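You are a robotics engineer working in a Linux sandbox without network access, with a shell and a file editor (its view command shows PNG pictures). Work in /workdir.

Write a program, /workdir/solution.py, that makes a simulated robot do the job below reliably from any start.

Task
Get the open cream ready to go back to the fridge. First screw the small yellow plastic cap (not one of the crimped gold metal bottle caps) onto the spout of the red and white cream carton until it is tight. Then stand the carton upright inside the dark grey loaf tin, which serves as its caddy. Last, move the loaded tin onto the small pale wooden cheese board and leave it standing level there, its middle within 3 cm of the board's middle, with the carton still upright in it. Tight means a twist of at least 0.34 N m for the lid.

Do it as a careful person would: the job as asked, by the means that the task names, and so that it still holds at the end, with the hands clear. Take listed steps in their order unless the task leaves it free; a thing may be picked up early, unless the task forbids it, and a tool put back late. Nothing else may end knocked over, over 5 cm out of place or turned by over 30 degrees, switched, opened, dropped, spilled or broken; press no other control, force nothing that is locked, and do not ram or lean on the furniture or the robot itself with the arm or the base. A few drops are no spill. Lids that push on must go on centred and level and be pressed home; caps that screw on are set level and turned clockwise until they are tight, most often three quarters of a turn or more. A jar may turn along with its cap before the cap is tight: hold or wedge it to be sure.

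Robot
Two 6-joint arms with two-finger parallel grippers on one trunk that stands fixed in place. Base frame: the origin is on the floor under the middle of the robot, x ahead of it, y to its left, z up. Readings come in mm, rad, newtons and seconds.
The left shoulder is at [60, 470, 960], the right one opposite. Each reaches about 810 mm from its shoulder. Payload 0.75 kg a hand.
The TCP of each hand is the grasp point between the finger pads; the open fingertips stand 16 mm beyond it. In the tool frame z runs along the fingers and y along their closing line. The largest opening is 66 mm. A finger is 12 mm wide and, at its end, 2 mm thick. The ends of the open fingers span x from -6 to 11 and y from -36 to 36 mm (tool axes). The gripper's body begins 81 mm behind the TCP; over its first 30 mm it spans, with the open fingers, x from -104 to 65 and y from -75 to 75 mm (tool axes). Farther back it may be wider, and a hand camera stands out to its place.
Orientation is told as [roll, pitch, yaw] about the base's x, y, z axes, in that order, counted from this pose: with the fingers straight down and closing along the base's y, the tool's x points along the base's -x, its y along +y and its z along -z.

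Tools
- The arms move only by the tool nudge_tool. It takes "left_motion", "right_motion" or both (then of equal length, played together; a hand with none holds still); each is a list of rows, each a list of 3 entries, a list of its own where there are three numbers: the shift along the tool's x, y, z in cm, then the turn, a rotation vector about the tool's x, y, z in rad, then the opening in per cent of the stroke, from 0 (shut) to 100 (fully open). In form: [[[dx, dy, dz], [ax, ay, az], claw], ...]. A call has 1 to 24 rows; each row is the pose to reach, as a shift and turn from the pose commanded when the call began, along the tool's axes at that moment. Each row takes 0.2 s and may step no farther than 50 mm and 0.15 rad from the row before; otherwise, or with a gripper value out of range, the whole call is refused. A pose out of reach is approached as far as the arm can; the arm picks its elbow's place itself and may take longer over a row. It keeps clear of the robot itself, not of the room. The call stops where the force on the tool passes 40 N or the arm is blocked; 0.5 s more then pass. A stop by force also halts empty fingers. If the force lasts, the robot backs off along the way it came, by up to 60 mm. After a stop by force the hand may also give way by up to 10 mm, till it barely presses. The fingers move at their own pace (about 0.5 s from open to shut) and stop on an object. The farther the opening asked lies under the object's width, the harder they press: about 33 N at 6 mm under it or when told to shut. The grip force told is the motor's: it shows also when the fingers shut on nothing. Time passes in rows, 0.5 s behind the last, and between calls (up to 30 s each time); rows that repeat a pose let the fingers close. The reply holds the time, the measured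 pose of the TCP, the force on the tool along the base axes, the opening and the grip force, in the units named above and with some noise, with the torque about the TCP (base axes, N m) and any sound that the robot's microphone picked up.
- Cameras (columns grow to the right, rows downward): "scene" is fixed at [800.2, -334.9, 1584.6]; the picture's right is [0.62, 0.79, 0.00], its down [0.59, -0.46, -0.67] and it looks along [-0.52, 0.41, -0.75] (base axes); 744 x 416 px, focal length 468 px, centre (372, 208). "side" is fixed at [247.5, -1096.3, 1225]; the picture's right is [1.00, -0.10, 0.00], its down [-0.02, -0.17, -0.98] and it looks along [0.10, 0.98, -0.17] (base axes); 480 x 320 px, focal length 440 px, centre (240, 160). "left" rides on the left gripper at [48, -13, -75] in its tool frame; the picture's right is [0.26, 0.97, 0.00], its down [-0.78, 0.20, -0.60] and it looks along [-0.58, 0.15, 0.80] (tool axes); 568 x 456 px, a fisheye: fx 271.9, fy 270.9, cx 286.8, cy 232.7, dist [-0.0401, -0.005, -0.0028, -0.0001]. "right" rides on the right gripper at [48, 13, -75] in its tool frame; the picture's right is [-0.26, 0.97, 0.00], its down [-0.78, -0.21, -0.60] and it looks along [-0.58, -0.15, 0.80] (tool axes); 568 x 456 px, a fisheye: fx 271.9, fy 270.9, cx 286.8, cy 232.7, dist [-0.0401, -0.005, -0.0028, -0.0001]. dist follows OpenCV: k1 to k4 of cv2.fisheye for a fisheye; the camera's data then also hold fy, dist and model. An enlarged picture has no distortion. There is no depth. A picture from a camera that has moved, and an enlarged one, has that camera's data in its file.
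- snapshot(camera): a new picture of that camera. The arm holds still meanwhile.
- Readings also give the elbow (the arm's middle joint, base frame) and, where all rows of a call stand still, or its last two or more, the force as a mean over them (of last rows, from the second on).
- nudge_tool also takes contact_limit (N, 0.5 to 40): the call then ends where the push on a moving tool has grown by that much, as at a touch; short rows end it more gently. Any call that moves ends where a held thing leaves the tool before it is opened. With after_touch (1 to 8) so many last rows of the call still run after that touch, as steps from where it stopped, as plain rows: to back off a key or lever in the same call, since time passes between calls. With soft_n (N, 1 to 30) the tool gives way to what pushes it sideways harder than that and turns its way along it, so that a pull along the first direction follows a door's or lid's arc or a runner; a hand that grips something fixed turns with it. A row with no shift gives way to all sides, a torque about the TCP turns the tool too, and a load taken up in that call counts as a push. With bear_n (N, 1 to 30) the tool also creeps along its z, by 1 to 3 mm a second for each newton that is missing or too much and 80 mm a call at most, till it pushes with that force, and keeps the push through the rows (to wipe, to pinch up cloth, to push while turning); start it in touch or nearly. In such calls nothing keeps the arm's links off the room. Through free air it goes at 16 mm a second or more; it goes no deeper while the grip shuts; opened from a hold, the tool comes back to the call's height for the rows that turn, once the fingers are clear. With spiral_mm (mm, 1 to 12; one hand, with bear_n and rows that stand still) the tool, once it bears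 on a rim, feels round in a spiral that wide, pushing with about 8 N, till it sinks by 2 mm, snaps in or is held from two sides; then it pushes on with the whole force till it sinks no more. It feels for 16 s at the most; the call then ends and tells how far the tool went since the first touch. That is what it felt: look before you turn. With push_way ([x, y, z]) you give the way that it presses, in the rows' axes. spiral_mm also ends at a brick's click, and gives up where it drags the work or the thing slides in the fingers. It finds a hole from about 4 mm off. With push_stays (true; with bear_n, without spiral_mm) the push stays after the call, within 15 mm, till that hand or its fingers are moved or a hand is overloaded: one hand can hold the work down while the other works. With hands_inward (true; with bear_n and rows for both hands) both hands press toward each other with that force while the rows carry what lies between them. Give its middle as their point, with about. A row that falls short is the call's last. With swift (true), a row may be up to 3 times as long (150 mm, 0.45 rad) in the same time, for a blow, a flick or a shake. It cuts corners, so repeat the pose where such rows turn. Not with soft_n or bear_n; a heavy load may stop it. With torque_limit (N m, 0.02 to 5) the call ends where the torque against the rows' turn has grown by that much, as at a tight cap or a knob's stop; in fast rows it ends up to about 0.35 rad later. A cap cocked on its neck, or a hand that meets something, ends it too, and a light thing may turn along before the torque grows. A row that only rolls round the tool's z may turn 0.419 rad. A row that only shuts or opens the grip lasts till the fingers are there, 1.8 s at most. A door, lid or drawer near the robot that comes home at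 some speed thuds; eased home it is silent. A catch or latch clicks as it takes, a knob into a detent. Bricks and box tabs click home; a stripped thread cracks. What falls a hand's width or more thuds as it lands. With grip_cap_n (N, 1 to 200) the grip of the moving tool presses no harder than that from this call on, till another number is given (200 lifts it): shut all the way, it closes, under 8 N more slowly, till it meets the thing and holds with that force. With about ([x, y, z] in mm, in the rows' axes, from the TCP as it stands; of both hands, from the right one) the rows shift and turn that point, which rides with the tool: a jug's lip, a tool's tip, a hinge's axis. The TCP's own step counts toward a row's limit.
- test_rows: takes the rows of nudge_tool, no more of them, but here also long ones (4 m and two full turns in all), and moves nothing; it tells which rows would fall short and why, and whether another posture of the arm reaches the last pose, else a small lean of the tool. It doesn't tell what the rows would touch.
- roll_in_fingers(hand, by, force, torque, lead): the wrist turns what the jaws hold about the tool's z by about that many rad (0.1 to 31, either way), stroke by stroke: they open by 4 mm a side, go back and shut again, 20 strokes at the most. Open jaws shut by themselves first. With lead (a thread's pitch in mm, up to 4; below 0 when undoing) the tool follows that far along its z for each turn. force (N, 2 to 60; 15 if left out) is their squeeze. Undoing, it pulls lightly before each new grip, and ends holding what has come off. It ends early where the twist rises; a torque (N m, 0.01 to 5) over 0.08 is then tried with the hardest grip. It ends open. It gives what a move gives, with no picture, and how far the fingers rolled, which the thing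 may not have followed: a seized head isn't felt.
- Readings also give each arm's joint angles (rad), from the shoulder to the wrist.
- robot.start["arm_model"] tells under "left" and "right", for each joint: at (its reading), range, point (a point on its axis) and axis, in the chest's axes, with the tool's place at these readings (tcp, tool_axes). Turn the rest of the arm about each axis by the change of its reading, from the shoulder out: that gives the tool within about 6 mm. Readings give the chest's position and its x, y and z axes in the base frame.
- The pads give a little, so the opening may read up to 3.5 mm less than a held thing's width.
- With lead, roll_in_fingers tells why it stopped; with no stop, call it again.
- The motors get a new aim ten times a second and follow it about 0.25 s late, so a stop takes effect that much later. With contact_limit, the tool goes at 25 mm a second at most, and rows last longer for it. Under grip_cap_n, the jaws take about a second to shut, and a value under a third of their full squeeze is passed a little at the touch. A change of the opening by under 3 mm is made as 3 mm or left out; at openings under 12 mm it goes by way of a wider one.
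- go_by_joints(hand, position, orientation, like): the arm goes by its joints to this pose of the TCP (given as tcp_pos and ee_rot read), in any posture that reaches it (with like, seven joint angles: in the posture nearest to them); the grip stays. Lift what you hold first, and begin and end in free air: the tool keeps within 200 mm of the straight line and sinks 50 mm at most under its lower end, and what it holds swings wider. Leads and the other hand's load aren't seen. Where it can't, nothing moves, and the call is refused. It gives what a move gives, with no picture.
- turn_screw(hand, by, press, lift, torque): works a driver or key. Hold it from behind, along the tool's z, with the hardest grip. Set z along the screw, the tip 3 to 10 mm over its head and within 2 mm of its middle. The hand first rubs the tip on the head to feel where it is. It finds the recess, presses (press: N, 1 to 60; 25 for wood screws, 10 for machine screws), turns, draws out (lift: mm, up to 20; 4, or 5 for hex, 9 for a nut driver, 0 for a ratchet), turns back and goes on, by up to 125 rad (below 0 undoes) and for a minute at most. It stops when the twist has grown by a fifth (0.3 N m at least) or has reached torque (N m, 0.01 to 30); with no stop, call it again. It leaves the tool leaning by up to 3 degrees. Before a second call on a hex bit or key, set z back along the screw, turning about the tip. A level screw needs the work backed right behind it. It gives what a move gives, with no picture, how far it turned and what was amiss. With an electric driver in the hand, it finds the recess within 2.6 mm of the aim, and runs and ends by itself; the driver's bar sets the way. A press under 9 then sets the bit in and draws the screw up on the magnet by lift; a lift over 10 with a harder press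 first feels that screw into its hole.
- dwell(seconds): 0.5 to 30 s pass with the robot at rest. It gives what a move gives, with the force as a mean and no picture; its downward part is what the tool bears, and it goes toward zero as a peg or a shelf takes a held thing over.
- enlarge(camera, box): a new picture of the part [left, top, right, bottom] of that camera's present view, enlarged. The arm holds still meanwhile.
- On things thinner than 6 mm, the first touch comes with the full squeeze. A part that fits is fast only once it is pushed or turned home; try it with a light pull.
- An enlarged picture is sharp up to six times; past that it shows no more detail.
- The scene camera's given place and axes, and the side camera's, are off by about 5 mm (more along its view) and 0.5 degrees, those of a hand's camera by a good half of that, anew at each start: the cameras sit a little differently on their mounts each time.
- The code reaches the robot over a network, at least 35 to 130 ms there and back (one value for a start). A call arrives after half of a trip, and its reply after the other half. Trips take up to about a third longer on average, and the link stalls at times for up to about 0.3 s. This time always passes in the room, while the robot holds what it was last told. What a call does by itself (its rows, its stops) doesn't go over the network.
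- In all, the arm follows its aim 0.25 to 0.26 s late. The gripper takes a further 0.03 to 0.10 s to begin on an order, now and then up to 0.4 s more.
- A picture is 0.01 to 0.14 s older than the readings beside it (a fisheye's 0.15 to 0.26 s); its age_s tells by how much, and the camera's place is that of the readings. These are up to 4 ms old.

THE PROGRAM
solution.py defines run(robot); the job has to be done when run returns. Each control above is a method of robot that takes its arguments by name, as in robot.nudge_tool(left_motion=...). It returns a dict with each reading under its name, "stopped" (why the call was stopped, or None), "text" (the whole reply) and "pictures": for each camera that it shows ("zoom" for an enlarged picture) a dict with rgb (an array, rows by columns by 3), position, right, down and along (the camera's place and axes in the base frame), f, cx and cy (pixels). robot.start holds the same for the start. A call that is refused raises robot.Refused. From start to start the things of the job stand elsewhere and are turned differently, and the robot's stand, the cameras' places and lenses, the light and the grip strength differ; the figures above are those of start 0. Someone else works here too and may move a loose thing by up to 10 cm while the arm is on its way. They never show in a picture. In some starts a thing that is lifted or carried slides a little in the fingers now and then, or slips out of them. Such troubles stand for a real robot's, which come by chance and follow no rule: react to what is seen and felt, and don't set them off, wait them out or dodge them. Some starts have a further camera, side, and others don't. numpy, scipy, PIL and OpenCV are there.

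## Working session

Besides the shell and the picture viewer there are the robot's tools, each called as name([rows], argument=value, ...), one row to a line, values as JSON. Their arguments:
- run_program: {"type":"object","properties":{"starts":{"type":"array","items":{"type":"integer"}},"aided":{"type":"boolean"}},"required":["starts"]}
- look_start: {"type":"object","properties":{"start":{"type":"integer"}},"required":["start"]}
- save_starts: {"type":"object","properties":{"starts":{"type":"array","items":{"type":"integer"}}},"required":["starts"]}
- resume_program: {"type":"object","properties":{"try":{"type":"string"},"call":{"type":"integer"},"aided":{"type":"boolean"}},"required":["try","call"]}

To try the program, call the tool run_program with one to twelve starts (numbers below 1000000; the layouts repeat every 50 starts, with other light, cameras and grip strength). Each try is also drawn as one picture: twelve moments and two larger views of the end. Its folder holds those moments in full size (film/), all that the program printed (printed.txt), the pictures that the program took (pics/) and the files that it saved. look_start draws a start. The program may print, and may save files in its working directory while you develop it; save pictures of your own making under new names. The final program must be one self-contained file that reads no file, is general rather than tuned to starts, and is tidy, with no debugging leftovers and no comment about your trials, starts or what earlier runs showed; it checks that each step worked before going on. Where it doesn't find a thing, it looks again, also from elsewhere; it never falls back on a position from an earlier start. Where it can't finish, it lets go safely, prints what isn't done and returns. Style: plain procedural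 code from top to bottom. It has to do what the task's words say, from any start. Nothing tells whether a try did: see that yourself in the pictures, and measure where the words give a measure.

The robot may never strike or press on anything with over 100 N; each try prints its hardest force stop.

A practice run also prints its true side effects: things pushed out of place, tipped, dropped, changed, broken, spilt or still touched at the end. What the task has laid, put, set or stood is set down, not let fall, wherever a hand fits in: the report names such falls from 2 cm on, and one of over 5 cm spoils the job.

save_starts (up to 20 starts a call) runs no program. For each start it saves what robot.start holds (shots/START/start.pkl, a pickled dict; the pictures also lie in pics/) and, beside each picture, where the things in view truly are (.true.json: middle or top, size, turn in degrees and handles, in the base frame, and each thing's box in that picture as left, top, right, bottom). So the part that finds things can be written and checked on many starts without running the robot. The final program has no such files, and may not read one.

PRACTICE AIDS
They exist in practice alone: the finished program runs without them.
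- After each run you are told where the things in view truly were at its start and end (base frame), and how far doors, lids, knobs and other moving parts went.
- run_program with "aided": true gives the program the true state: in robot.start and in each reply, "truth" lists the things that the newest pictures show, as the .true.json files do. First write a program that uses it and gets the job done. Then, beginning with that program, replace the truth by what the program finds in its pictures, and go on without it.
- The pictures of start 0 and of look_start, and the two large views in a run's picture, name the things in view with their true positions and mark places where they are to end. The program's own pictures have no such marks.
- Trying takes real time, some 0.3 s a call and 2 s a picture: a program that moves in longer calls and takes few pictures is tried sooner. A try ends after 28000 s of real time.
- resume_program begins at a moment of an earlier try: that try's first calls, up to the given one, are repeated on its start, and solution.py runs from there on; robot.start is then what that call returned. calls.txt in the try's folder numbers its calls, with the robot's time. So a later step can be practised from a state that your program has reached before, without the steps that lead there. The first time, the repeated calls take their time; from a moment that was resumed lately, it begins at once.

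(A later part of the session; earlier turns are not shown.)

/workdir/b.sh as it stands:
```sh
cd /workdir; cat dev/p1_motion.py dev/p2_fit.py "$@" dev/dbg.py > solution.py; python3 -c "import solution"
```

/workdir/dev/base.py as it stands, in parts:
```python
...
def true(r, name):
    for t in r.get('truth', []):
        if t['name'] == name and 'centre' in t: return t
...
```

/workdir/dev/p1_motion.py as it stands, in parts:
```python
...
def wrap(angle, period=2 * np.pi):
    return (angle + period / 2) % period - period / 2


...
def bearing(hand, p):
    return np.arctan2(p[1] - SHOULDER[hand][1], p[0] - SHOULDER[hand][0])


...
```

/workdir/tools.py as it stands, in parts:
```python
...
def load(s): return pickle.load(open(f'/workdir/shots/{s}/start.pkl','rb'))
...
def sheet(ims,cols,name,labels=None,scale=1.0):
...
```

```bash
cd /workdir; cat dev/p2_fit.py; cat dev/dbg.py; cat dev/x1.py; cat dev/lg.py; cat tools.py
```

```text
# ---------------------------------------------------------------- cameras

def make_view(picture):
    """A picture with its lens and its camera's pose; hidden pixels are NaN in 'image'."""
    u, _, v = np.linalg.svd(np.column_stack([picture["right"], picture["down"], picture["along"]]))
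    return {"rgb": picture["rgb"], "image": cv2.GaussianBlur(picture["rgb"].astype(np.float32), (0, 0), 0.7),
            "pose": (np.array(picture["position"], float), u @ v),
            "focal": np.array([picture["f"], picture.get("fy", picture["f"])]),
            "centre": np.array([picture["cx"], picture["cy"]]),
            "dist": picture["dist"] if picture.get("model") == "fisheye" else None}


def compose(outer, inner):
    return outer[0] + outer[1] @ inner[0], outer[1] @ inner[1]


def relative(frame, pose):
    return frame[1].T @ (pose[0] - frame[0]), frame[1].T @ pose[1]


def to_pixels(view, points):
    """Pixels of points given in the camera's own axes."""
    if view["dist"] is None:
        scale = 1 / np.maximum(points[..., 2], 1e-3)
    else:
        radius = np.hypot(points[..., 0], points[..., 1]) + 1e-9
        angle = np.arctan2(radius, points[..., 2])
        a2, k = np.minimum(angle ** 2, 2.2), view["dist"]
        scale = angle * (1 + a2 * (k[0] + a2 * (k[1] + a2 * (k[2] + a2 * k[3])))) / radius
    return view["centre"] + view["focal"] * points[..., :2] * scale[..., None]


def project(view, points):
    return to_pixels(view, (np.asarray(points, float) - view["pose"][0]) @ view["pose"][1])


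def hand_view(hand, picture=None):
    """A picture of the hand's camera, placed by the calibration, with the fingers blanked out."""
    arm = arms[hand]
    view = make_view(picture or state["robot"].snapshot(camera=hand)["pictures"][hand])
    p, R = compose(view["pose"], relative(arm["told_mount"], (np.zeros(3), np.eye(3))))
    view["joints"] = inverse(hand, p, R)
    view["tool"] = (p, true_rotation(hand, view["joints"], arm["offsets"]))
    view["pose"] = compose(view["tool"], arm["mount"])
    hidden = np.ones(view["rgb"].shape[:2], np.uint8)
    cv2.circle(hidden, tuple(int(v) for v in view["centre"]), 274, 0, -1)
    hidden[410:] = 1
    outline = np.array([[-2, -0.5, 16], [8.5, -0.5, 16], [8.5, 2.7, 16], [12.5, 10.5, -4], [16.5, 19, -23], [-11, 2, -12],
                        [-20, 4.5, -38], [-28, 6.5, -60], [22, 3.5, -28], [19, 24, -32]])
    root = np.array([[17, 17, -24], [22, 3.5, -28], [30, 4, -38], [29, 30, -42], [30, 4, -55], [-20, 4.5, -38],
                     [-28, 6.5, -60], [0, 40, -60]])
    for side in (1, -1):
        for part in (outline, root):
            points = (part + [0, opening(hand) / 2, 0]) * [1, side, 1]
            pixels = to_pixels(view, (points - arm["mount"][0]) @ arm["mount"][1])
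            cv2.fillConvexPoly(hidden, cv2.convexHull(np.round(pixels).astype(np.int32)), 1)
    view["image"][cv2.dilate(hidden, np.ones((5, 5), np.uint8)) > 0] = np.nan
    return view


# ---------------------------------------------------------------- outlines of things
# An outline has one row per point: position, direction of the edge, outward direction, and the kind of edge.

ANY, RED_ENDS, RED_BEGINS, BRIGHTENS, DARKENS, YELLOW_ENDS, GREY_ENDS = range(7)
CARTON_HALF, CARTON_TOP, SPOUT_TOP = 27.0, 120.3, 132.2
CAP_RADIUS, CAP_HEIGHT = 13.5, 10.5
TIN_HALF, TIN_HEIGHT, TIN_FLOOR = np.array([125.0, 65.0]), 70.0, 4.0
BOARD_HALF, BOARD_HEIGHT = np.array([100.0, 65.0]), 25.0


def circle_edge(radius, z, kind, count=32):
    angle = (np.arange(count) + 0.5) * 2 * np.pi / count
    out = np.column_stack([np.cos(angle), np.sin(angle), 0 * angle])
    return np.column_stack([out * radius + z * UP, np.cross(UP, out), out, np.full(count, kind)])


def straight_edge(a, b, out, kind, count):
    a, b = np.array(a, float), np.array(b, float)
    rest = np.concatenate([(b - a) / np.linalg.norm(b - a), out, [kind]])
    return np.hstack([a + (b - a) * (np.arange(count)[:, None] + 0.5) / count, np.tile(rest, (count, 1))])


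def box_edge(a, b, z, kind, along, across, corner):
    ends = [straight_edge([s * a, corner - b, z], [s * a, b - corner, z], [s, 0, 0], kind, across) for s in (1, -1)]
    sides = [straight_edge([corner - a, s * b, z], [a - corner, s * b, z], [0, s, 0], kind, along) for s in (1, -1)]
    return np.vstack(ends + sides)


def facing(edge, eye, upward=0.0):
    toward = eye - edge[:, :3]
    toward /= np.linalg.norm(toward, axis=1)[:, None]
    return np.sum(toward * edge[:, 6:9], axis=1) + upward * toward[:, 2]


def cap_outline(eye, z=0.0):
    top, foot = circle_edge(12.8, z + 9.9, YELLOW_ENDS), circle_edge(CAP_RADIUS, z + 0.8, YELLOW_ENDS)
    return np.vstack([top[facing(top, eye) < 0], foot[facing(foot, eye) > 0]])


def carton_body(eye):
    top = box_edge(27.6, 27.6, CARTON_TOP, RED_ENDS, 12, 12, 2)
    foot = box_edge(CARTON_HALF, CARTON_HALF, 0, ANY, 8, 8, 2)
    parts = [top, foot[facing(foot, eye) > 0.1]]
    for sx in (1, -1):
        for sy in (1, -1):
            if max(sx * eye[0], sy * eye[1]) > CARTON_HALF + 12:
                x, y = sx * CARTON_HALF, sy * CARTON_HALF
                parts.append(straight_edge([x, y, 4], [x, y, 110], [0.7 * sx, 0.7 * sy, 0], ANY, 14))
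    return np.vstack(parts)


def flange_edge(eye, radius, z):
    """The part of the spout's flange that a cylinder of this radius and top leaves in view."""
    flange = circle_edge(16.45, 121.9, RED_BEGINS)
    sight = flange[:, :3] + (eye - flange[:, :3]) * (z - 121.9) / (eye[2] - 121.9)
    return flange[(np.hypot(sight[:, 0], sight[:, 1]) > radius + 1.5) & (facing(flange, eye) > -0.6) | (facing(flange, eye) > 0)]


def open_carton_outline(eye):
    return np.vstack([carton_body(eye), flange_edge(eye, 11.0, SPOUT_TOP),
                      circle_edge(11.0, SPOUT_TOP, DARKENS, 24), circle_edge(9.2, SPOUT_TOP, BRIGHTENS, 24)])


def closed_carton_outline(eye):
    top = circle_edge(12.8, SPOUT_TOP + 1.2, YELLOW_ENDS)
    return np.vstack([carton_body(eye), flange_edge(eye, CAP_RADIUS, SPOUT_TOP + 1.2), top[facing(top, eye) < 0]])


def tin_outline(eye):
    outer = box_edge(*TIN_HALF, 68.7, ANY, 24, 12, 14)
    outer[:, 9] = np.where(facing(outer, eye, -0.35) < 0, GREY_ENDS, ANY)
    return np.vstack([outer, box_edge(117, 57, TIN_HEIGHT, ANY, 24, 12, 10)])


def board_outline(eye):
    upper, lower = box_edge(*BOARD_HALF, 20, ANY, 18, 12, 6), box_edge(*BOARD_HALF, 5, ANY, 18, 12, 6)
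    return np.vstack([box_edge(95, 60, BOARD_HEIGHT, DARKENS, 18, 12, 4),
                      upper[facing(upper, eye, 1.0) > 0.3], lower[facing(lower, eye) > 0.2]])


def finger_outline(eye):
    parts = []
    for s in (1, -1):
        parts += [straight_edge([0, s * 32.65, TIP], [7, s * 32.65, TIP], [0, -0.3 * s, 1], BRIGHTENS, 6),
                  straight_edge([-1.6, s * 32.75, 14], [-19.9, s * 37.6, -38], [-1, -0.3 * s, 0], BRIGHTENS, 24),
                  straight_edge([8.85, s * 36.1, 13], [16, s * 50.85, -22], [0.5, s, 0], BRIGHTENS, 14)]
    return np.vstack(parts)


# ---------------------------------------------------------------- fitting outlines to pictures

def edge_peaks(image, pixels, normals, kinds, reach):
    """The four best edges of the right kind along each normal: offsets, strengths, and which points are in view."""
    step = max(0.5, reach / 20)
    offsets = np.arange(-reach - 2 * step, reach + 2.5 * step, step)
    grid = pixels[:, None] + offsets[None, :, None] * normals[:, None]
    along = normals[:, None, ::-1] * [-1, 1]
    colour = 12 + sum(cv2.remap(image, (grid + side * along).astype(np.float32), None, cv2.INTER_LINEAR,
                                borderValue=(np.nan,) * 3) for side in (-1.2, 0, 1.2)) / 3
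    r, g, b = np.moveaxis(np.log(colour), 2, 0)
    cues = np.array([np.log(colour.sum(2)), r - g, r - b, 2 * g - r - b])
    light, red, warm, yellow = (cues[..., 2:] - cues[..., :-2]) / min(1.0, step)
    response = np.choose(kinds.astype(int)[:, None], [np.sqrt(light ** 2 + 2 * red ** 2 + 2 * warm ** 2), -red, red,
                                                      light, -light, -yellow, 2 * warm + 0.3 * np.abs(light)])
    response = np.maximum(response, 0)
    before, here, after = response[:, :-2], response[:, 1:-1], response[:, 2:]
    peaks = np.where((here > before) & (here >= after), here, 0)
    best = np.argsort(-peaks, axis=1)[:, :4]
    a, strength, c = (np.nan_to_num(np.take_along_axis(m, best, 1)) for m in (before, peaks, after))
    where = offsets[2:-2][best] + step * np.clip(0.5 * (a - c) / (a - 2 * strength + c - 1e-9), -0.5, 0.5)
    weight = strength ** 2 / (strength ** 2 + 0.07 ** 2) * np.sqrt(strength / (strength[:, :1] + 1e-9))
    return where, weight, np.isfinite(here[:, here.shape[1] // 2])


def fit_outlines(view, outlines, place, size, reaches, tries=60):
    """Find the parameters (unit normal beforehand) at which the outlines lie on the picture's edges.

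    place(x) gives each outline's pose in the camera's axes. Returns x, its covariance, and for each outline
    the share of its points in view that met an edge, and the share that is in view."""
    x, unit = np.zeros(size), np.eye(size)
    for reach in reaches:
        poses = place(x)
        edges = [outline(-R.T @ p) for outline, (p, R) in zip(outlines, poses)]

        def pixels_at(poses, column=None):
            return to_pixels(view, np.vstack([(e[:, :3] + (0.1 * e[:, column:column + 3] if column else 0)) @ R.T + p
                                              for e, (p, R) in zip(edges, poses)]))

        pixels = pixels_at(poses)
        normals = (pixels_at(poses, 3) - pixels)[:, ::-1] * [1, -1]
        normals /= np.linalg.norm(normals, axis=1)[:, None] + 1e-12
        normals *= np.where(np.sum(normals * (pixels_at(poses, 6) - pixels), axis=1) < 0, -1, 1)[:, None]
        J = np.column_stack([100 * np.sum(normals * (pixels_at(place(x + 0.01 * e)) - pixels), axis=1) for e in unit])
        where, weight, seen = edge_peaks(view["image"], pixels, normals, np.concatenate([e[:, 9] for e in edges]), reach)
        steps = np.random.default_rng(0).normal(size=(tries, size))
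        steps[0], tries = 0, 1
        for blur in np.geomspace(reach / 3, max(0.6, reach / 12), 8):
            miss = where - (steps @ J.T)[..., None]
            match = weight * np.exp(-0.5 * (miss / blur) ** 2)
            total = match.sum(2)
            stiffness = total / (total + 0.3) / (2 * blur) ** 2
            information = (J.T * stiffness[:, None]) @ J + unit
            pull = (stiffness * (match * miss).sum(2) / (total + 1e-9)) @ J - x - steps
            steps = steps + np.linalg.solve(information, pull[..., None])[..., 0]
        best = np.argmax(match.max(2).sum(1) - np.sum((x + steps) ** 2, axis=1))
        x = x + steps[best]
    cuts = np.cumsum([len(e) for e in edges])[:-1]
    quality = [(m[s].sum() / max(s.sum(), 1), s.mean()) for m, s in zip(np.split(match[best].max(1), cuts), np.split(seen, cuts))]
    return x, np.linalg.inv(information[best]), quality


def calibrate_mount(hand, picture):
    """Find where the camera really sits on the hand from the open fingers in its picture."""
    view = make_view(picture)
    view["image"] += 60
    p, R = arms[hand]["told_mount"]

    def mount(x):
        return p + R @ (x[:3] * [1.7, 1.7, 4.5]), rot_about(0.004 * x[3:]) @ R

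    x, _, [(score, _)] = fit_outlines(view, [finger_outline], lambda x: [relative(mount(x), (np.zeros(3), np.eye(3)))],
                                      6, (24, 8, 3), 150)
    if score > 0.6:
        arms[hand]["mount"] = mount(x)
    return score > 0.6


def measure(hand, view, names, spread, turn=0.03, shared=0.0, height=4.0):
    """Fit things near their last known poses in a hand's picture, together with the hand's orientation error."""
    arm = arms[hand]
    root = np.linalg.cholesky(arm["covariance"])

    def poses(x):
        return [(things[name]["pose"][0] + x[5:8] * [shared, shared, height] + np.append(spread * own[:2], 0),
                 rot_z(turn * own[2]) @ things[name]["pose"][1]) for name, own in zip(names, x[8:].reshape(-1, 3))]

    def place(x):
        tool = (view["tool"][0], true_rotation(hand, view["joints"], arm["offsets"] + root @ x[:5]))
        return [relative(compose(tool, arm["mount"]), pose) for pose in poses(x)]

    distance = np.linalg.norm(things[names[0]]["pose"][0] + things[names[0]]["height"] * UP - view["pose"][0])
    reach = 2.3 * view["focal"][0] * np.hypot(np.hypot(spread, shared) / distance, np.sqrt(np.trace(arm["covariance"]) / 3))
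    reach = float(np.clip(reach, 10, 44))
    x, covariance, quality = fit_outlines(view, [things[name]["outline"] for name in names], place, 8 + 3 * len(names),
                                          (reach, reach / 3, 4, 3), 150)
    return {"poses": dict(zip(names, poses(x))), "quality": dict(zip(names, quality)),
            "offsets": arm["offsets"] + root @ x[:5], "covariance": root @ covariance[:5, :5] @ root.T}


def adopt_calibration(hand, result):
    arms[hand]["offsets"] = result["offsets"]
    arms[hand]["covariance"] = result["covariance"] + 0.004 ** 2 * np.eye(5)


def set_up(robot):
    state.update(robot=robot, reply=robot.start)
    for hand in SHOULDER:
        mount = relative(read_pose(hand), make_view(robot.start["pictures"][hand])["pose"])
        arms[hand] = {"claw": 100.0, "offsets": np.zeros(5), "told_mount": mount, "mount": mount,
                      "covariance": np.diag(np.radians([1.0, 1.5, 2.8, 2.2, 2.8]) ** 2)}
        forget_aim(hand)
    for name, outline, height in (("cap", cap_outline, CAP_HEIGHT), ("carton", open_carton_outline, CARTON_TOP),
                                  ("tin", tin_outline, TIN_HEIGHT), ("board", board_outline, BOARD_HEIGHT)):
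        things[name] = {"outline": outline, "height": height, "pose": None}


# ---- development aids
import pickle, time, copy, traceback, sys
np.set_printoptions(precision=1, suppress=True, linewidth=200)
LOG = []
TXT = []
NAMES = {'cap': 'lid', 'carton': 'light cream carton', 'tin': 'loaf tin', 'board': 'cheese board'}
def say(*a):
    TXT.append(f"[{state['reply'].get('time_s', 0):.1f}] " + ' '.join(f'{x:.2f}' if isinstance(x, float) else str(x) for x in a))
def show(h, tag=''):
    r = state['reply']
    say(tag, h[0], 'p', reading(h, 'tcp_pos'), 'F', reading(h, 'force'), 'M', r[h + '_moment'], 'o', opening(h), 'g', r[h + '_grasp_force'], 'q5', float(np.degrees(read_joints(h)[5])), r['stopped'] or '',
        [l for l in r['text'].split('\n') if not l.startswith(('left', 'right', 'chest', 'time_s'))] or '')
def truth_of(r, name):
    c = [t for t in r.get('truth', []) if t['name'] == NAMES[name] and 'centre' in t and t['centre'][0] < 760]
    return c[0] if c else None
def tell(tag=''):
    r = state['robot'].last
    say('   TRUE', tag, *[f"{n} {t['centre']} y{t['yaw']} t{t['tilt']}" for n in NAMES for t in [truth_of(r, n)] if t])
def from_truth():
    for n in NAMES:
        t = truth_of(state['robot'].last, n)
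        if t: things[n]['pose'] = (np.array([*t['centre'][:2], t['foot_top_z'][0]]), rot_z(np.radians(t['yaw'])))
class Spy:
    def __init__(s, robot):
        s.r = robot; s.start = s.last = robot.start; s.Refused = robot.Refused; s.n = 0; s.keep('start', {}, robot.start)
    def keep(s, name, kw, r):
        r = dict(r); r['pictures'] = {c: dict(p, rgb=cv2.imencode('.jpg', p['rgb'], [cv2.IMWRITE_JPEG_QUALITY, 97, cv2.IMWRITE_JPEG_SAMPLING_FACTOR, cv2.IMWRITE_JPEG_SAMPLING_FACTOR_444])[1]) for c, p in r.get('pictures', {}).items()}
        LOG.append(dict(n=s.n, name=name, kw=kw, r=r, arms=copy.deepcopy(arms), things={n: t['pose'] for n, t in things.items()}))
    def __getattr__(s, name):
        def call(**kw):
            r = getattr(s.r, name)(**kw); s.n += 1; s.last = r; s.keep(name, kw, r); return r
        return call
_measure = measure
def measure(hand, view, names, *a, **k):
    res = _measure(hand, view, names, *a, **k)
    say(f"  #{state['robot'].n} measure", hand[0], *[f"{n} {res['poses'][n][0]} {np.degrees(np.arctan2(res['poses'][n][1][1,0], res['poses'][n][1][0,0])):.1f} q{res['quality'][n][0]:.2f}/{res['quality'][n][1]:.2f}" for n in names], 'off', np.degrees(res['offsets']))
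    return res
_run = run
def run(robot):
    try: _run(Spy(robot))
    except Exception: TXT.append(traceback.format_exc()); print(traceback.format_exc()[-400:])
    finally:
        pickle.dump(LOG, open('log.pkl', 'wb')); open('trace.txt', 'w').write('\n'.join(TXT) + '\n')
def look(hand, names, *a, **k):
    v = hand_view(hand); res = measure(hand, v, names, *a, **k); adopt_calibration(hand, res)
    for n in names: things[n]['pose'] = res['poses'][n]
    return v
def held_cap(hand, view, guess):
    arm = arms[hand]
    x, _, [(s, seen)] = fit_outlines(view, [cap_outline], lambda x: [relative(arm['mount'], (guess + x[:3] * [3, 1, 3], rot_about(x[3:] * [.02, .06]).T @ DOWN if 0 else rot_about([x[3] * .02, x[4] * .06, 0]) @ DOWN))], 5, (16, 6, 3))
    say('held cap', guess + x[:3] * [3, 1, 3], np.degrees(x[3:] * [.02, .06]), s, seen)
    return guess + x[:3] * [3, 1, 3]
def run(robot):
    set_up(robot); h = 'left'
    for k in SHOULDER: say('mount', calibrate_mount(k, robot.start['pictures'][k]), arms[k]['mount'][0] - arms[k]['told_mount'][0])
    from_truth()
    C = things['carton']['pose'][0]; K = things['cap']['pose'][0]
    move('right', (np.array([300, -330, 1120.]), pointing(0.3)))
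    move(h, (np.array([380, 130, 1080.]), pointing(-1.2))); show(h)
    look(h, ['carton', 'tin', 'board', 'cap'], 2, shared=6)
    away = np.arctan2(*(K - C)[1::-1]); hd = bearing(h, K) + wrap(away - bearing(h, K), np.pi); say('heading', np.degrees(hd))
    R = pointing(hd)
    move(h, (at_height(K, 1060), R), (at_height(K, 925), R), width=45); show(h)
    look(h, ['cap'], 5)
    K = things['cap']['pose'][0]
    move(h, (K + 40 * UP - R[:, 0], R)); show(h)
    look(h, ['cap'], 2, height=2); K = things['cap']['pose'][0]
    move(h, (K + 18.5 * UP - R[:, 0], R), pace=10); show(h, str(K + 18.5 * UP - R[:, 0]))
    look(h, ['cap'], 2, height=2); g = relative(hand_pose(h), things['cap']['pose'])[0]; say('cap in tool', g)
    grip(h, 0, grip_cap_n=15); show(h, 'grip')
    move(h, (at_height(K, 1050), R)); show(h)
    g = held_cap(h, hand_view(h), g); tell()
    C = things['carton']['pose'][0]; R = pointing(bearing(h, C), 0, -2.7)
    move(h, (C + (SPOUT_TOP + 45) * UP - 22 * R[:, 0], R)); show(h)
    v = look(h, ['carton'], 5); g = held_cap(h, v, g); tell()
    C = things['carton']['pose'][0]
    P = C + (SPOUT_TOP + 8) * UP - R @ g
    move(h, (P, R), pace=15); show(h, str(P))
    v = look(h, ['carton'], 2, height=2); tell()
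    say('spout in tool', relative(hand_pose(h), (things['carton']['pose'][0] + SPOUT_TOP * UP, np.eye(3)))[0])
    C = things['carton']['pose'][0]; P = C + (SPOUT_TOP - 8) * UP - R @ g
    move(h, (P, R), pace=4, free=False); show(h, str(P)); hand_view(h); tell()
    Z = np.zeros(3)
    nudge(h, [(Z, Z)] * 6, bear_n=5); show(h, 'bear'); hand_view(h); tell()
    for k in range(7):
        st = nudge(h, [(Z, UP * 0.2 * i) for i in range(1, 5)], bear_n=8, torque_limit=0.45); show(h, 'turn'); hand_view(h); tell()
        if st: break
import sys,glob,os; sys.path.insert(0,'/workdir')
from tools import *
def rundir(n=None):
    if n is None: return max(glob.glob('/workdir/runs/*'),key=lambda d:os.path.getmtime(d+'/printed.txt') if os.path.exists(d+'/printed.txt') else 0)
    return sorted(glob.glob(f'/workdir/runs/{n}*'))[-1]
def getlog(n=None):
    L=pickle.load(open(rundir(n)+'/log.pkl','rb'))
    for e in L:
        for p in e['r']['pictures'].values(): p['rgb']=cv2.imdecode(p['rgb'],1)
    return L
import pickle, json, numpy as np, glob
def load(s): return pickle.load(open(f'/workdir/shots/{s}/start.pkl','rb'))
def truth(s):
    T={}
    for f in glob.glob(f'/workdir/shots/{s}/pics/*.true.json'):
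        for t in json.load(open(f))['things']:
            if 'centre' in t: T[t['name']]=t
            else: T[t['name']+'_top']=t
    return T
import cv2
def sheet(ims,cols,name,labels=None,scale=1.0):
    h=max(i.shape[0] for i in ims); w=max(i.shape[1] for i in ims)
    rows=(len(ims)+cols-1)//cols
    S=np.zeros((rows*h,cols*w,3),np.uint8)
    for k,i in enumerate(ims):
        if i.ndim==2: i=np.dstack([i]*3)
        r,c=divmod(k,cols); S[r*h:r*h+i.shape[0],c*w:c*w+i.shape[1]]=i
        if labels is not None: cv2.putText(S,str(labels[k]),(c*w+4,r*h+20),0,0.7,(0,255,255),2)
    if scale!=1: S=cv2.resize(S,None,fx=scale,fy=scale,interpolation=cv2.INTER_AREA if scale<1 else cv2.INTER_CUBIC)
    cv2.imwrite(f'/workdir/v/{name}.png' if '.' not in name else f'/workdir/v/{name}',S[...,::-1])
```

run_program(starts=[2], aided=true)

```text
start 2: the program ran to its end; ended at 41 s after 34 calls; force stops 0; side effects: cream carton is still touched; picture: runs/005_start2/film.png
truly, at the start (base frame, mm): light cream carton middle [411.0, 125.0, 926.0], turned 130.0 degrees; loaf tin top [373.0, -174.0, 864.0], turned 90.0 degrees; loaf tin middle [373.0, -174.0, 895.0], turned 90.0 degrees; cheese board middle [525.0, -53.0, 872.0], turned 90.0 degrees; lid middle [420.0, 207.0, 865.0], turned 90.0 degrees; butter dish middle [650.0, 67.0, 872.0], turned 90.0 degrees
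truly, at the end (base frame, mm): light cream carton middle [412.0, 125.0, 925.0], turned 129.0 degrees; loaf tin top [373.0, -174.0, 864.0], turned 90.0 degrees; loaf tin middle [373.0, -174.0, 895.0], turned 90.0 degrees; cheese board middle [525.0, -53.0, 872.0], turned 90.0 degrees; lid middle [385.0, 201.0, 865.0], turned -130.0 degrees; butter dish middle [650.0, 67.0, 872.0], turned 90.0 degrees; endive leaf middle [670.0, -71.0, 865.0], turned 148.0 degrees; cream jug middle [780.0, 164.0, 910.0], turned 90.0 degrees; endive leaf middle [700.0, -138.0, 865.0], turned 170.0 degrees; walnut middle [635.0, -445.0, 875.0], turned 90.0 degrees; walnut middle [650.0, -402.0, 875.0], turned 140.0 degrees; endive leaf middle [665.0, -193.0, 865.0], turned -166.0 degrees
```

```bash
cd /workdir; cat runs/005_start2/trace.txt | cut -c1-330; ls runs/005_start2 runs/005_start2/pics
```

```text
[0.0] mount True [-3.2 -0.7  4.2]
[0.0] mount True [1.8 1.3 6.9]
[5.8]  l p [ 380.7  130.5 1078.4] F [-12.6  15.4 -12.6] M [-0.31, -0.19, -0.05] o 65.90 g 0.10 q5 21.99  
[5.8]   #3 measure l carton [413.8 129.4 856.9] 130.3 q0.49/1.00 tin [ 373.8 -168.5  856.9] 89.7 q0.55/0.46 board [525.7 -45.8 856.9] 90.2 q0.61/0.98 cap [421.2 212.9 856.9] 90.0 q0.43/1.00 off [ 0.2 -0.4 -0.7 -0.8 -1.5]
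[5.8] heading -96.26
[9.5]  l p [421.  206.7 925. ] F [1.  0.2 0.3] M [0.0, -0.11, -0.04] o 45.10 g 0.00 q5 61.70  
[9.5]   #5 measure l cap [421.  209.6 854.5] 90.0 q0.83/1.00 off [ 0.2 -0.4 -0.7 -0.8 -1.5]
[11.1]  l p [419.2 208.1 894.7] F [-4.9  3.5 -2.2] M [0.03, -0.02, -0.01] o 45.10 g 0.00 q5 61.46  
[11.1]   #7 measure l cap [421.5 209.7 855.6] 90.0 q0.72/1.00 off [ 0.2 -0.3 -0.7 -0.8 -1.5]
[12.9] [421.4 208.7 874.1] l p [423.9 201.5 885.4] F [ 2.9 -2.9  8.8] M [-0.82, 0.01, -0.07] o 45.10 g 0.10 q5 62.47  
[12.9]   #9 measure l cap [421.8 210.5 856.4] 90.0 q0.59/1.00 off [ 0.2 -0.3 -0.6 -0.8 -1.5]
[12.9] cap in tool [ 9.5 -3.7 28.7]
[14.5] grip l p [423.8 201.3 885.5] F [ 3.8 -3.8  9.3] M [-0.63, 0.29, 0.0] o 26.20 g 13.30 q5 62.44  
[16.7]  l p [ 421.6  209.7 1040.1] F [-5.3  4.4 -7. ] M [-0.06, -0.28, 0.06] o 26.20 g 13.00 q5 61.66  
[16.7] held cap [ 9.7 -2.4 26.1] [0.2 0.2] 0.24 0.88
[16.7]    TRUE  cap [421.0, 217.0, 1021.0] y92.0 t3 carton [411.0, 125.0, 926.0] y130.0 t0 tin [373.0, -174.0, 895.0] y90.0 t0 board [525.0, -53.0, 872.0] y90.0 t0
[21.6]  l p [ 411.8  168.3 1032.7] F [ 10.4 -10.4   7.4] M [0.35, 0.19, 0.04] o 1.10 g 0.00 q5 -77.28 stopped in row 20 (left hand): the held thing left the tool; the commanded pose is now the measured one ['heard: thud', 'stopped in row 20 (left hand): the held thing left the tool; the commanded pose is now the measured one']
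[21.6]   #14 measure l carton [413.5 130.  856.8] 129.7 q0.56/1.00 off [ 0.2 -0.3 -0.4 -0.7 -1.6]
[21.6] held cap [ 9.3 -2.1 26. ] [ 0. -0.] 0.07 0.59
[21.6]    TRUE  cap [385.0, 201.0, 865.0] y-130.0 t180 carton [411.0, 125.0, 926.0] y130.0 t0 tin [373.0, -174.0, 895.0] y90.0 t0 board [525.0, -53.0, 872.0] y90.0 t0
[26.2] [ 408.2  137.9 1023. ] l p [ 406.7  139.2 1021.3] F [-0.9 -0.4 -0.2] M [0.08, 0.21, 0.0] o 0.80 g 0.20 q5 -152.43  
[26.2]   #16 measure l carton [413.9 129.7 858. ] 128.1 q0.57/0.80 off [ 0.4 -0.4 -0.4 -0.8 -1.8]
[26.2]    TRUE  cap [385.0, 201.0, 865.0] y-130.0 t180 carton [411.0, 125.0, 926.0] y130.0 t0 tin [373.0, -174.0, 895.0] y90.0 t0 board [525.0, -53.0, 872.0] y90.0 t0
[26.2] spout in tool [11.6 -3.5 31. ]
[28.5] [ 408.6  137.6 1008.2] l p [ 409.9  138.7 1008.9] F [ 1.5 -1.2  0.7] M [0.33, 0.21, 0.0] o 0.80 g 0.10 q5 -152.51  
[28.5]    TRUE  cap [385.0, 201.0, 865.0] y-130.0 t180 carton [411.0, 125.0, 926.0] y130.0 t0 tin [373.0, -174.0, 895.0] y90.0 t0 board [525.0, -53.0, 872.0] y90.0 t0
[30.3] bear l p [ 410.9  137.5 1005.7] F [ 14.8 -15.   14.6] M [0.29, 0.29, 0.03] o 0.80 g 0.60 q5 -152.58  
[30.3]    TRUE  cap [385.0, 201.0, 865.0] y-130.0 t180 carton [411.0, 125.0, 925.0] y130.0 t0 tin [373.0, -174.0, 895.0] y90.0 t0 board [525.0, -53.0, 872.0] y90.0 t0
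[32.2] turn l p [ 409.7  136.3 1005. ] F [ 13.2 -12.5  18. ] M [0.39, 0.24, 0.06] o 0.00 g 22.00 q5 -107.21  
[32.2]    TRUE  cap [385.0, 201.0, 865.0] y-130.0 t180 carton [411.0, 125.0, 925.0] y130.0 t0 tin [373.0, -174.0, 895.0] y90.0 t0 board [525.0, -53.0, 872.0] y90.0 t0
[33.6] turn l p [ 409.7  135.9 1005.6] F [-3.5  2.1 10.8] M [-0.17, -0.21, 0.06] o 0.00 g 21.80 q5 -61.72  
[33.6]    TRUE  cap [385.0, 201.0, 865.0] y-130.0 t180 carton [411.0, 125.0, 925.0] y130.0 t0 tin [373.0, -174.0, 895.0] y90.0 t0 board [525.0, -53.0, 872.0] y90.0 t0
[35.1] turn l p [ 409.2  135.3 1004.7] F [ 6.6 -8.2 18.2] M [0.28, 0.21, 0.08] o 0.00 g 21.90 q5 -15.79  
[35.1]    TRUE  cap [385.0, 201.0, 865.0] y-130.0 t180 carton [411.0, 125.0, 925.0] y130.0 t0 tin [373.0, -174.0, 895.0] y90.0 t0 board [525.0, -53.0, 872.0] y90.0 t0
[36.6] turn l p [ 408.5  135.9 1004.9] F [-4.5  2.7  9.3] M [-0.14, -0.21, 0.05] o 0.00 g 21.70 q5 30.21  
[36.6]    TRUE  cap [385.0, 201.0, 865.0] y-130.0 t180 carton [411.0, 125.0, 925.0] y130.0 t0 tin [373.0, -174.0, 895.0] y90.0 t0 board [525.0, -53.0, 872.0] y90.0 t0
[38.0] turn l p [ 407.9  135.5 1004.8] F [-4.3  1.4 12.5] M [-0.19, -0.33, 0.07] o 0.00 g 22.60 q5 76.04  
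[38.0]    TRUE  cap [385.0, 201.0, 865.0] y-130.0 t180 carton [411.0, 125.0, 925.0] y129.0 t0 tin [373.0, -174.0, 895.0] y90.0 t0 board [525.0, -53.0, 872.0] y90.0 t0
[39.5] turn l p [ 408.7  134.3 1004.3] F [ 5.  -8.3 19.2] M [0.25, 0.26, 0.08] o 0.00 g 22.70 q5 121.71  
[39.5]    TRUE  cap [385.0, 201.0, 865.0] y-130.0 t180 carton [411.0, 125.0, 925.0] y129.0 t0 tin [373.0, -174.0, 895.0] y90.0 t0 board [525.0, -53.0, 872.0] y90.0 t0
[40.9] turn l p [ 408.2  133.6 1004.4] F [ 7.1 -9.9 21.2] M [0.29, 0.26, 0.08] o 0.00 g 22.00 q5 167.72  
[40.9]    TRUE  cap [385.0, 201.0, 865.0] y-130.0 t180 carton [412.0, 125.0, 925.0] y129.0 t0 tin [373.0, -174.0, 895.0] y90.0 t0 board [525.0, -53.0, 872.0] y90.0 t0
runs/005_start2:
calls.txt
film
film.png
log.pkl
pics
printed.txt
solution.py
trace.txt

runs/005_start2/pics:
000_left.json
000_left.png
000_right.json
000_right.png
000_scene.json
000_scene.png
000_side.json
000_side.png
004_left.json
004_left.png
006_left.json
006_left.png
009_left.json
009_left.png
011_left.json
011_left.png
015_left.json
015_left.png
017_left.json
017_left.png
020_left.json
020_left.png
022_left.json
022_left.png
024_left.json
024_left.png
027_left.json
027_left.png
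029_left.json
029_left.png
031_left.json
031_left.png
033_left.json
033_left.png
036_left.json
036_left.png
038_left.json
038_left.png
040_left.json
040_left.png
```

View /workdir/runs/005_start2/film.png

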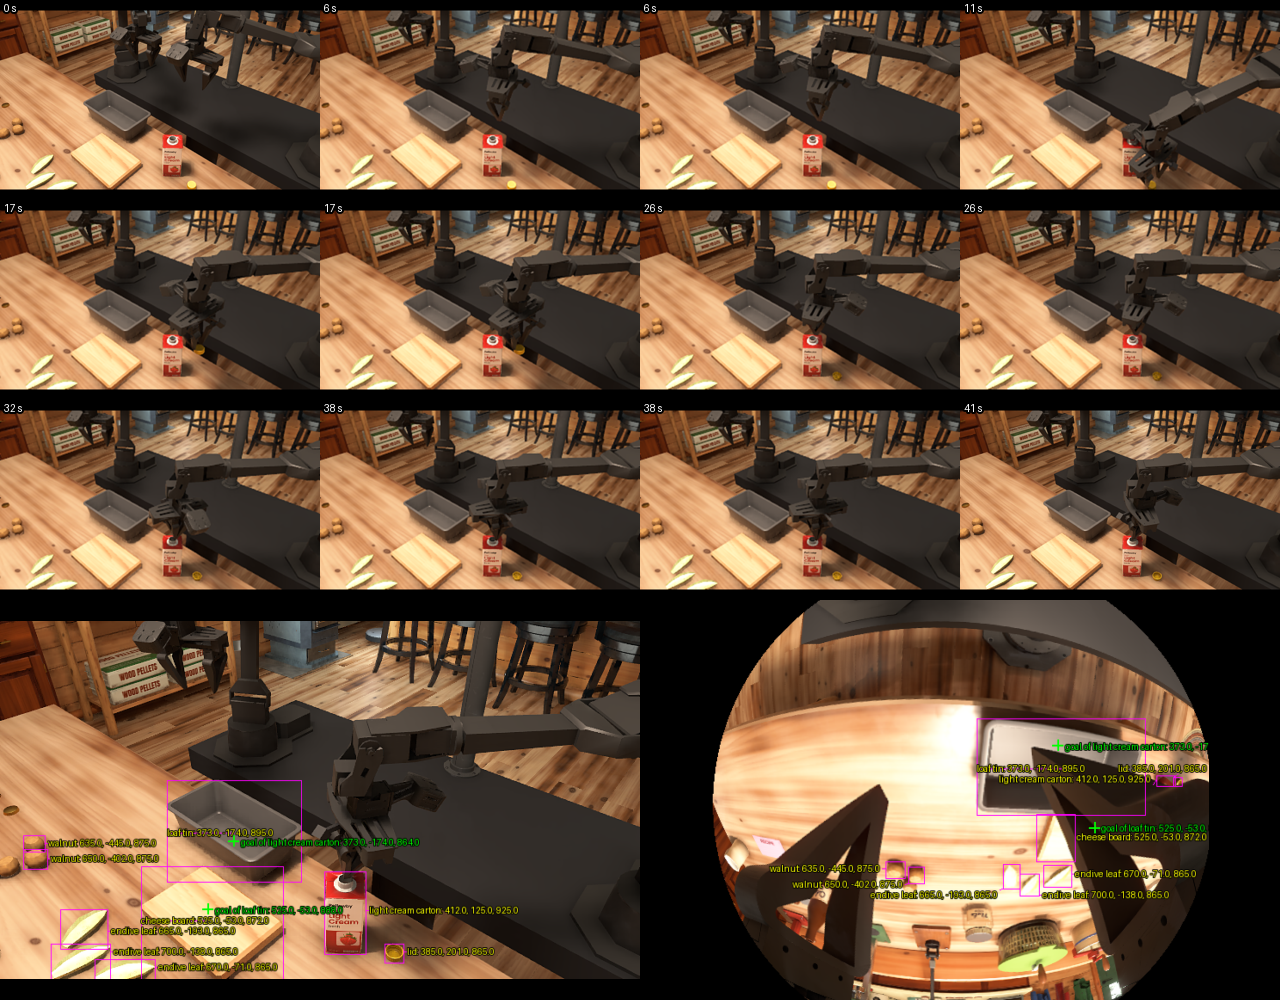

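```bash
cd /workdir; python3 -c "
from tools import *
import glob
fs=sorted(glob.glob('runs/005_start2/pics/0*_left.png'))[1:9]
sheet([cv2.imread(f)[...,::-1] for f in fs],4,'a.jpg',[f[-12:-9] for f in fs],0.75)
"; cat runs/005_start2/calls.txt | cut -c1-200; ls runs/005_start2/film
```

```text
1 2.7 s nudge_tool
2 5.8 s nudge_tool
3 5.9 s snapshot
4 9.5 s nudge_tool
5 9.5 s snapshot
6 11.1 s nudge_tool
7 11.1 s snapshot
8 12.9 s nudge_tool
9 12.9 s snapshot
10 14.5 s nudge_tool
11 16.7 s nudge_tool
12 16.7 s snapshot
13 21.6 s nudge_tool
14 21.6 s snapshot
15 26.2 s nudge_tool
16 26.3 s snapshot
17 28.5 s nudge_tool
18 28.5 s snapshot
19 30.3 s nudge_tool
20 30.3 s snapshot
21 32.2 s nudge_tool
22 32.3 s snapshot
23 33.6 s nudge_tool
24 33.7 s snapshot
25 35.1 s nudge_tool
26 35.1 s snapshot
27 36.6 s nudge_tool
28 36.6 s snapshot
29 38.0 s nudge_tool
30 38.0 s snapshot
31 39.5 s nudge_tool
32 39.6 s snapshot
33 40.9 s nudge_tool
34 41.0 s snapshot
00_0s.png
01_6s.png
02_6s.png
03_11s.png
04_17s.png
05_17s.png
06_26s.png
07_26s.png
08_32s.png
09_38s.png
10_38s.png
11_41s.png
```

View /workdir/v/a.jpg

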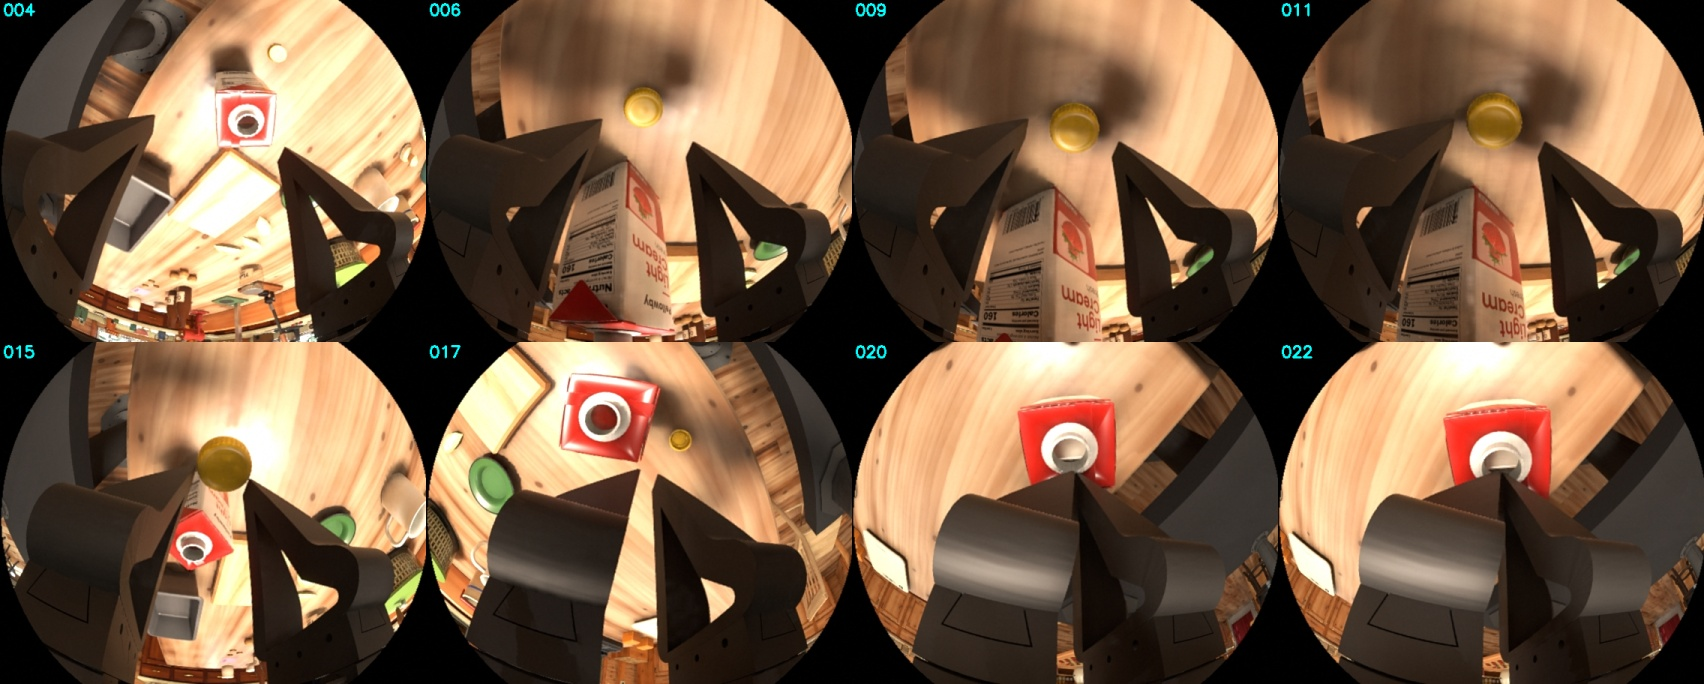

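```bash
cd /workdir; python3 -c "
from tools import *
import json,glob
for s in range(20):
    T={}
    for f in glob.glob(f'shots/{s}/pics/*.true.json'):
        for t in json.load(open(f))['things']:
            if 'centre' in t and t['centre'][0]<760: T[t['name']]=t
    g=lambda n: np.array(T[n]['centre'][:2]) if n in T else np.array([np.nan]*2)
    C,K,N,B=g('light cream carton'),g('lid'),g('loaf tin'),g('cheese board')
    if np.isnan(K[0]): K=B+[-105,260]
    L=np.array([60,470]);R=np.array([60,-470]);n=np.linalg.norm
    print(s,'C',C,T['light cream carton']['yaw'],'K',K,'T',N,'B',B,'| C-K %.0f  C-L %.0f C-R %.0f K-L %.0f T-L %.0f T-R %.0f B-L %.0f B-R %.0f'%(n(C-K),n(C-L),n(C-R),n(K-L),n(N-L),n(N-R),n(B-L),n(B-R)))
"
```

```text
0 C [491. 131.] 67.0 K [420. 219.] T [359. -64.] B [525. -41.] | C-K 113  C-L 548 C-R 740 K-L 439 T-L 612 T-R 504 B-L 691 B-R 633
1 C [492.  52.] -22.0 K [389. 120.] T [ 350. -200.] B [ 494. -140.] | C-K 123  C-L 601 C-R 678 K-L 480 T-L 730 T-R 396 B-L 749 B-R 545
2 C [411. 125.] 130.0 K [420. 207.] T [ 373. -174.] B [525. -53.] | C-K 82  C-L 492 C-R 691 K-L 446 T-L 716 T-R 431 B-L 700 B-R 625
3 C [502. 252.] 45.0 K [420. 267.] T [374. -36.] B [525.   7.] | C-K 83  C-L 493 C-R 847 K-L 413 T-L 596 T-R 536 B-L 656 B-R 666
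4 C [538. 126.] 1.0 K [420. 146.] T [355. -58.] B [ 525. -114.] | C-K 120  C-L 589 C-R 764 K-L 484 T-L 605 T-R 507 B-L 747 B-R 586
5 C [354. 127.] 84.0 K [449. 170.] T [ 403. -257.] B [554. -90.] | C-K 104  C-L 452 C-R 665 K-L 491 T-L 804 T-R 404 B-L 747 B-R 623
6 C [421. 172.] 167.0 K [470. 234.] T [432. -30.] B [575. -26.] | C-K 79  C-L 468 C-R 737 K-L 473 T-L 623 T-R 576 B-L 715 B-R 680
7 C [335. 162.] -165.0 K [420. 152.] T [ 364. -156.] B [ 525. -108.] | C-K 86  C-L 413 C-R 689 K-L 480 T-L 696 T-R 437 B-L 742 B-R 589
8 C [520.  33.] 177.0 K [447. 120.] T [398. -92.] B [ 552. -140.] | C-K 114  C-L 634 C-R 682 K-L 522 T-L 656 T-R 507 B-L 784 B-R 592
9 C [532. 307.] 124.0 K [420. 298.] T [376. 116.] B [525.  38.] | C-K 112  C-L 499 C-R 909 K-L 399 T-L 475 T-R 666 B-L 635 B-R 689
10 C [362. 175.] -85.0 K [420. 190.] T [369.   3.] B [525. -70.] | C-K 60  C-L 422 C-R 712 K-L 456 T-L 560 T-R 565 B-L 713 B-R 613
11 C [336.  63.] 123.0 K [420. 182.] T [ 356. -189.] B [525. -78.] | C-K 146  C-L 492 C-R 600 K-L 461 T-L 722 T-R 408 B-L 719 B-R 608
12 C [393.  64.] -143.0 K [420. 250.] T [ 347. -123.] B [525. -10.] | C-K 188  C-L 525 C-R 629 K-L 422 T-L 659 T-R 450 B-L 668 B-R 654
13 C [438.  99.] 24.0 K [393. 170.] T [ 349. -192.] B [498. -90.] | C-K 84  C-L 530 C-R 683 K-L 448 T-L 722 T-R 401 B-L 711 B-R 580
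14 C [335.  43.] 80.0 K [420. 194.] T [ 355. -142.] B [525. -66.] | C-K 173  C-L 508 C-R 582 K-L 454 T-L 679 T-R 441 B-L 710 B-R 616
15 C [392. 126.] 107.0 K [420. 221.] T [360. -82.] B [525. -39.] | C-K 99  C-L 478 C-R 682 K-L 438 T-L 628 T-R 490 B-L 689 B-R 634
16 C [517. 284.] -4.0 K [420. 293.] T [377. -51.] B [525.  33.] | C-K 97  C-L 493 C-R 882 K-L 401 T-L 610 T-R 525 B-L 638 B-R 685
17 C [496. 109.] 137.0 K [420. 198.] T [ 354. -233.] B [525. -62.] | C-K 117  C-L 566 C-R 725 K-L 451 T-L 762 T-R 378 B-L 707 B-R 619
18 C [503. 216.] -124.0 K [420. 169.] T [ 359. -208.] B [525. -91.] | C-K 95  C-L 511 C-R 817 K-L 469 T-L 741 T-R 398 B-L 729 B-R 600
19 C [544.  23.] -161.0 K [436. 120.] T [ 396. -180.] B [ 541. -140.] | C-K 145  C-L 659 C-R 691 K-L 514 T-L 732 T-R 444 B-L 777 B-R 583
```

```bash
cd /workdir; python3 - <<'E'
s=open('dev/x1.py').read()
s=s.replace("hd = bearing(h, K) + wrap(away - bearing(h, K), np.pi);","hd = bearing(h, K);")
open('dev/x1.py','w').write(s)
E
bash b.sh dev/x1.py
```

```text
(no output)
```

run_program(starts=[12], aided=true)

```text
start 12: the program ran to its end; ended at 41 s after 34 calls; force stops 0; side effects: cream carton/cap is still touched; picture: runs/006_start12/film.png
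truly, at the start (base frame, mm): light cream carton middle [393.0, 64.0, 926.0], turned -143.0 degrees; loaf tin top [347.0, -123.0, 864.0], turned 90.0 degrees; loaf tin middle [347.0, -123.0, 895.0], turned 90.0 degrees; cheese board middle [525.0, -10.0, 872.0], turned 90.0 degrees; lid middle [420.0, 250.0, 865.0], turned 90.0 degrees; butter dish middle [650.0, 110.0, 872.0], turned 90.0 degrees
truly, at the end (base frame, mm): light cream carton middle [395.0, 65.0, 926.0], turned 165.0 degrees; loaf tin top [347.0, -123.0, 864.0], turned 90.0 degrees; loaf tin middle [347.0, -123.0, 895.0], turned 90.0 degrees; cheese board middle [525.0, -10.0, 872.0], turned 90.0 degrees; lid middle [395.0, 65.0, 991.0], turned -87.0 degrees; butter dish middle [650.0, 110.0, 872.0], turned 90.0 degrees; endive leaf middle [670.0, -28.0, 865.0], turned 148.0 degrees; endive leaf middle [700.0, -95.0, 865.0], turned 170.0 degrees; endive leaf middle [665.0, -150.0, 865.0], turned -166.0 degrees; cream jug middle [780.0, 207.0, 910.0], turned 90.0 degrees; walnut middle [635.0, -445.0, 875.0], turned 90.0 degrees; walnut middle [650.0, -402.0, 875.0], turned 140.0 degrees
```

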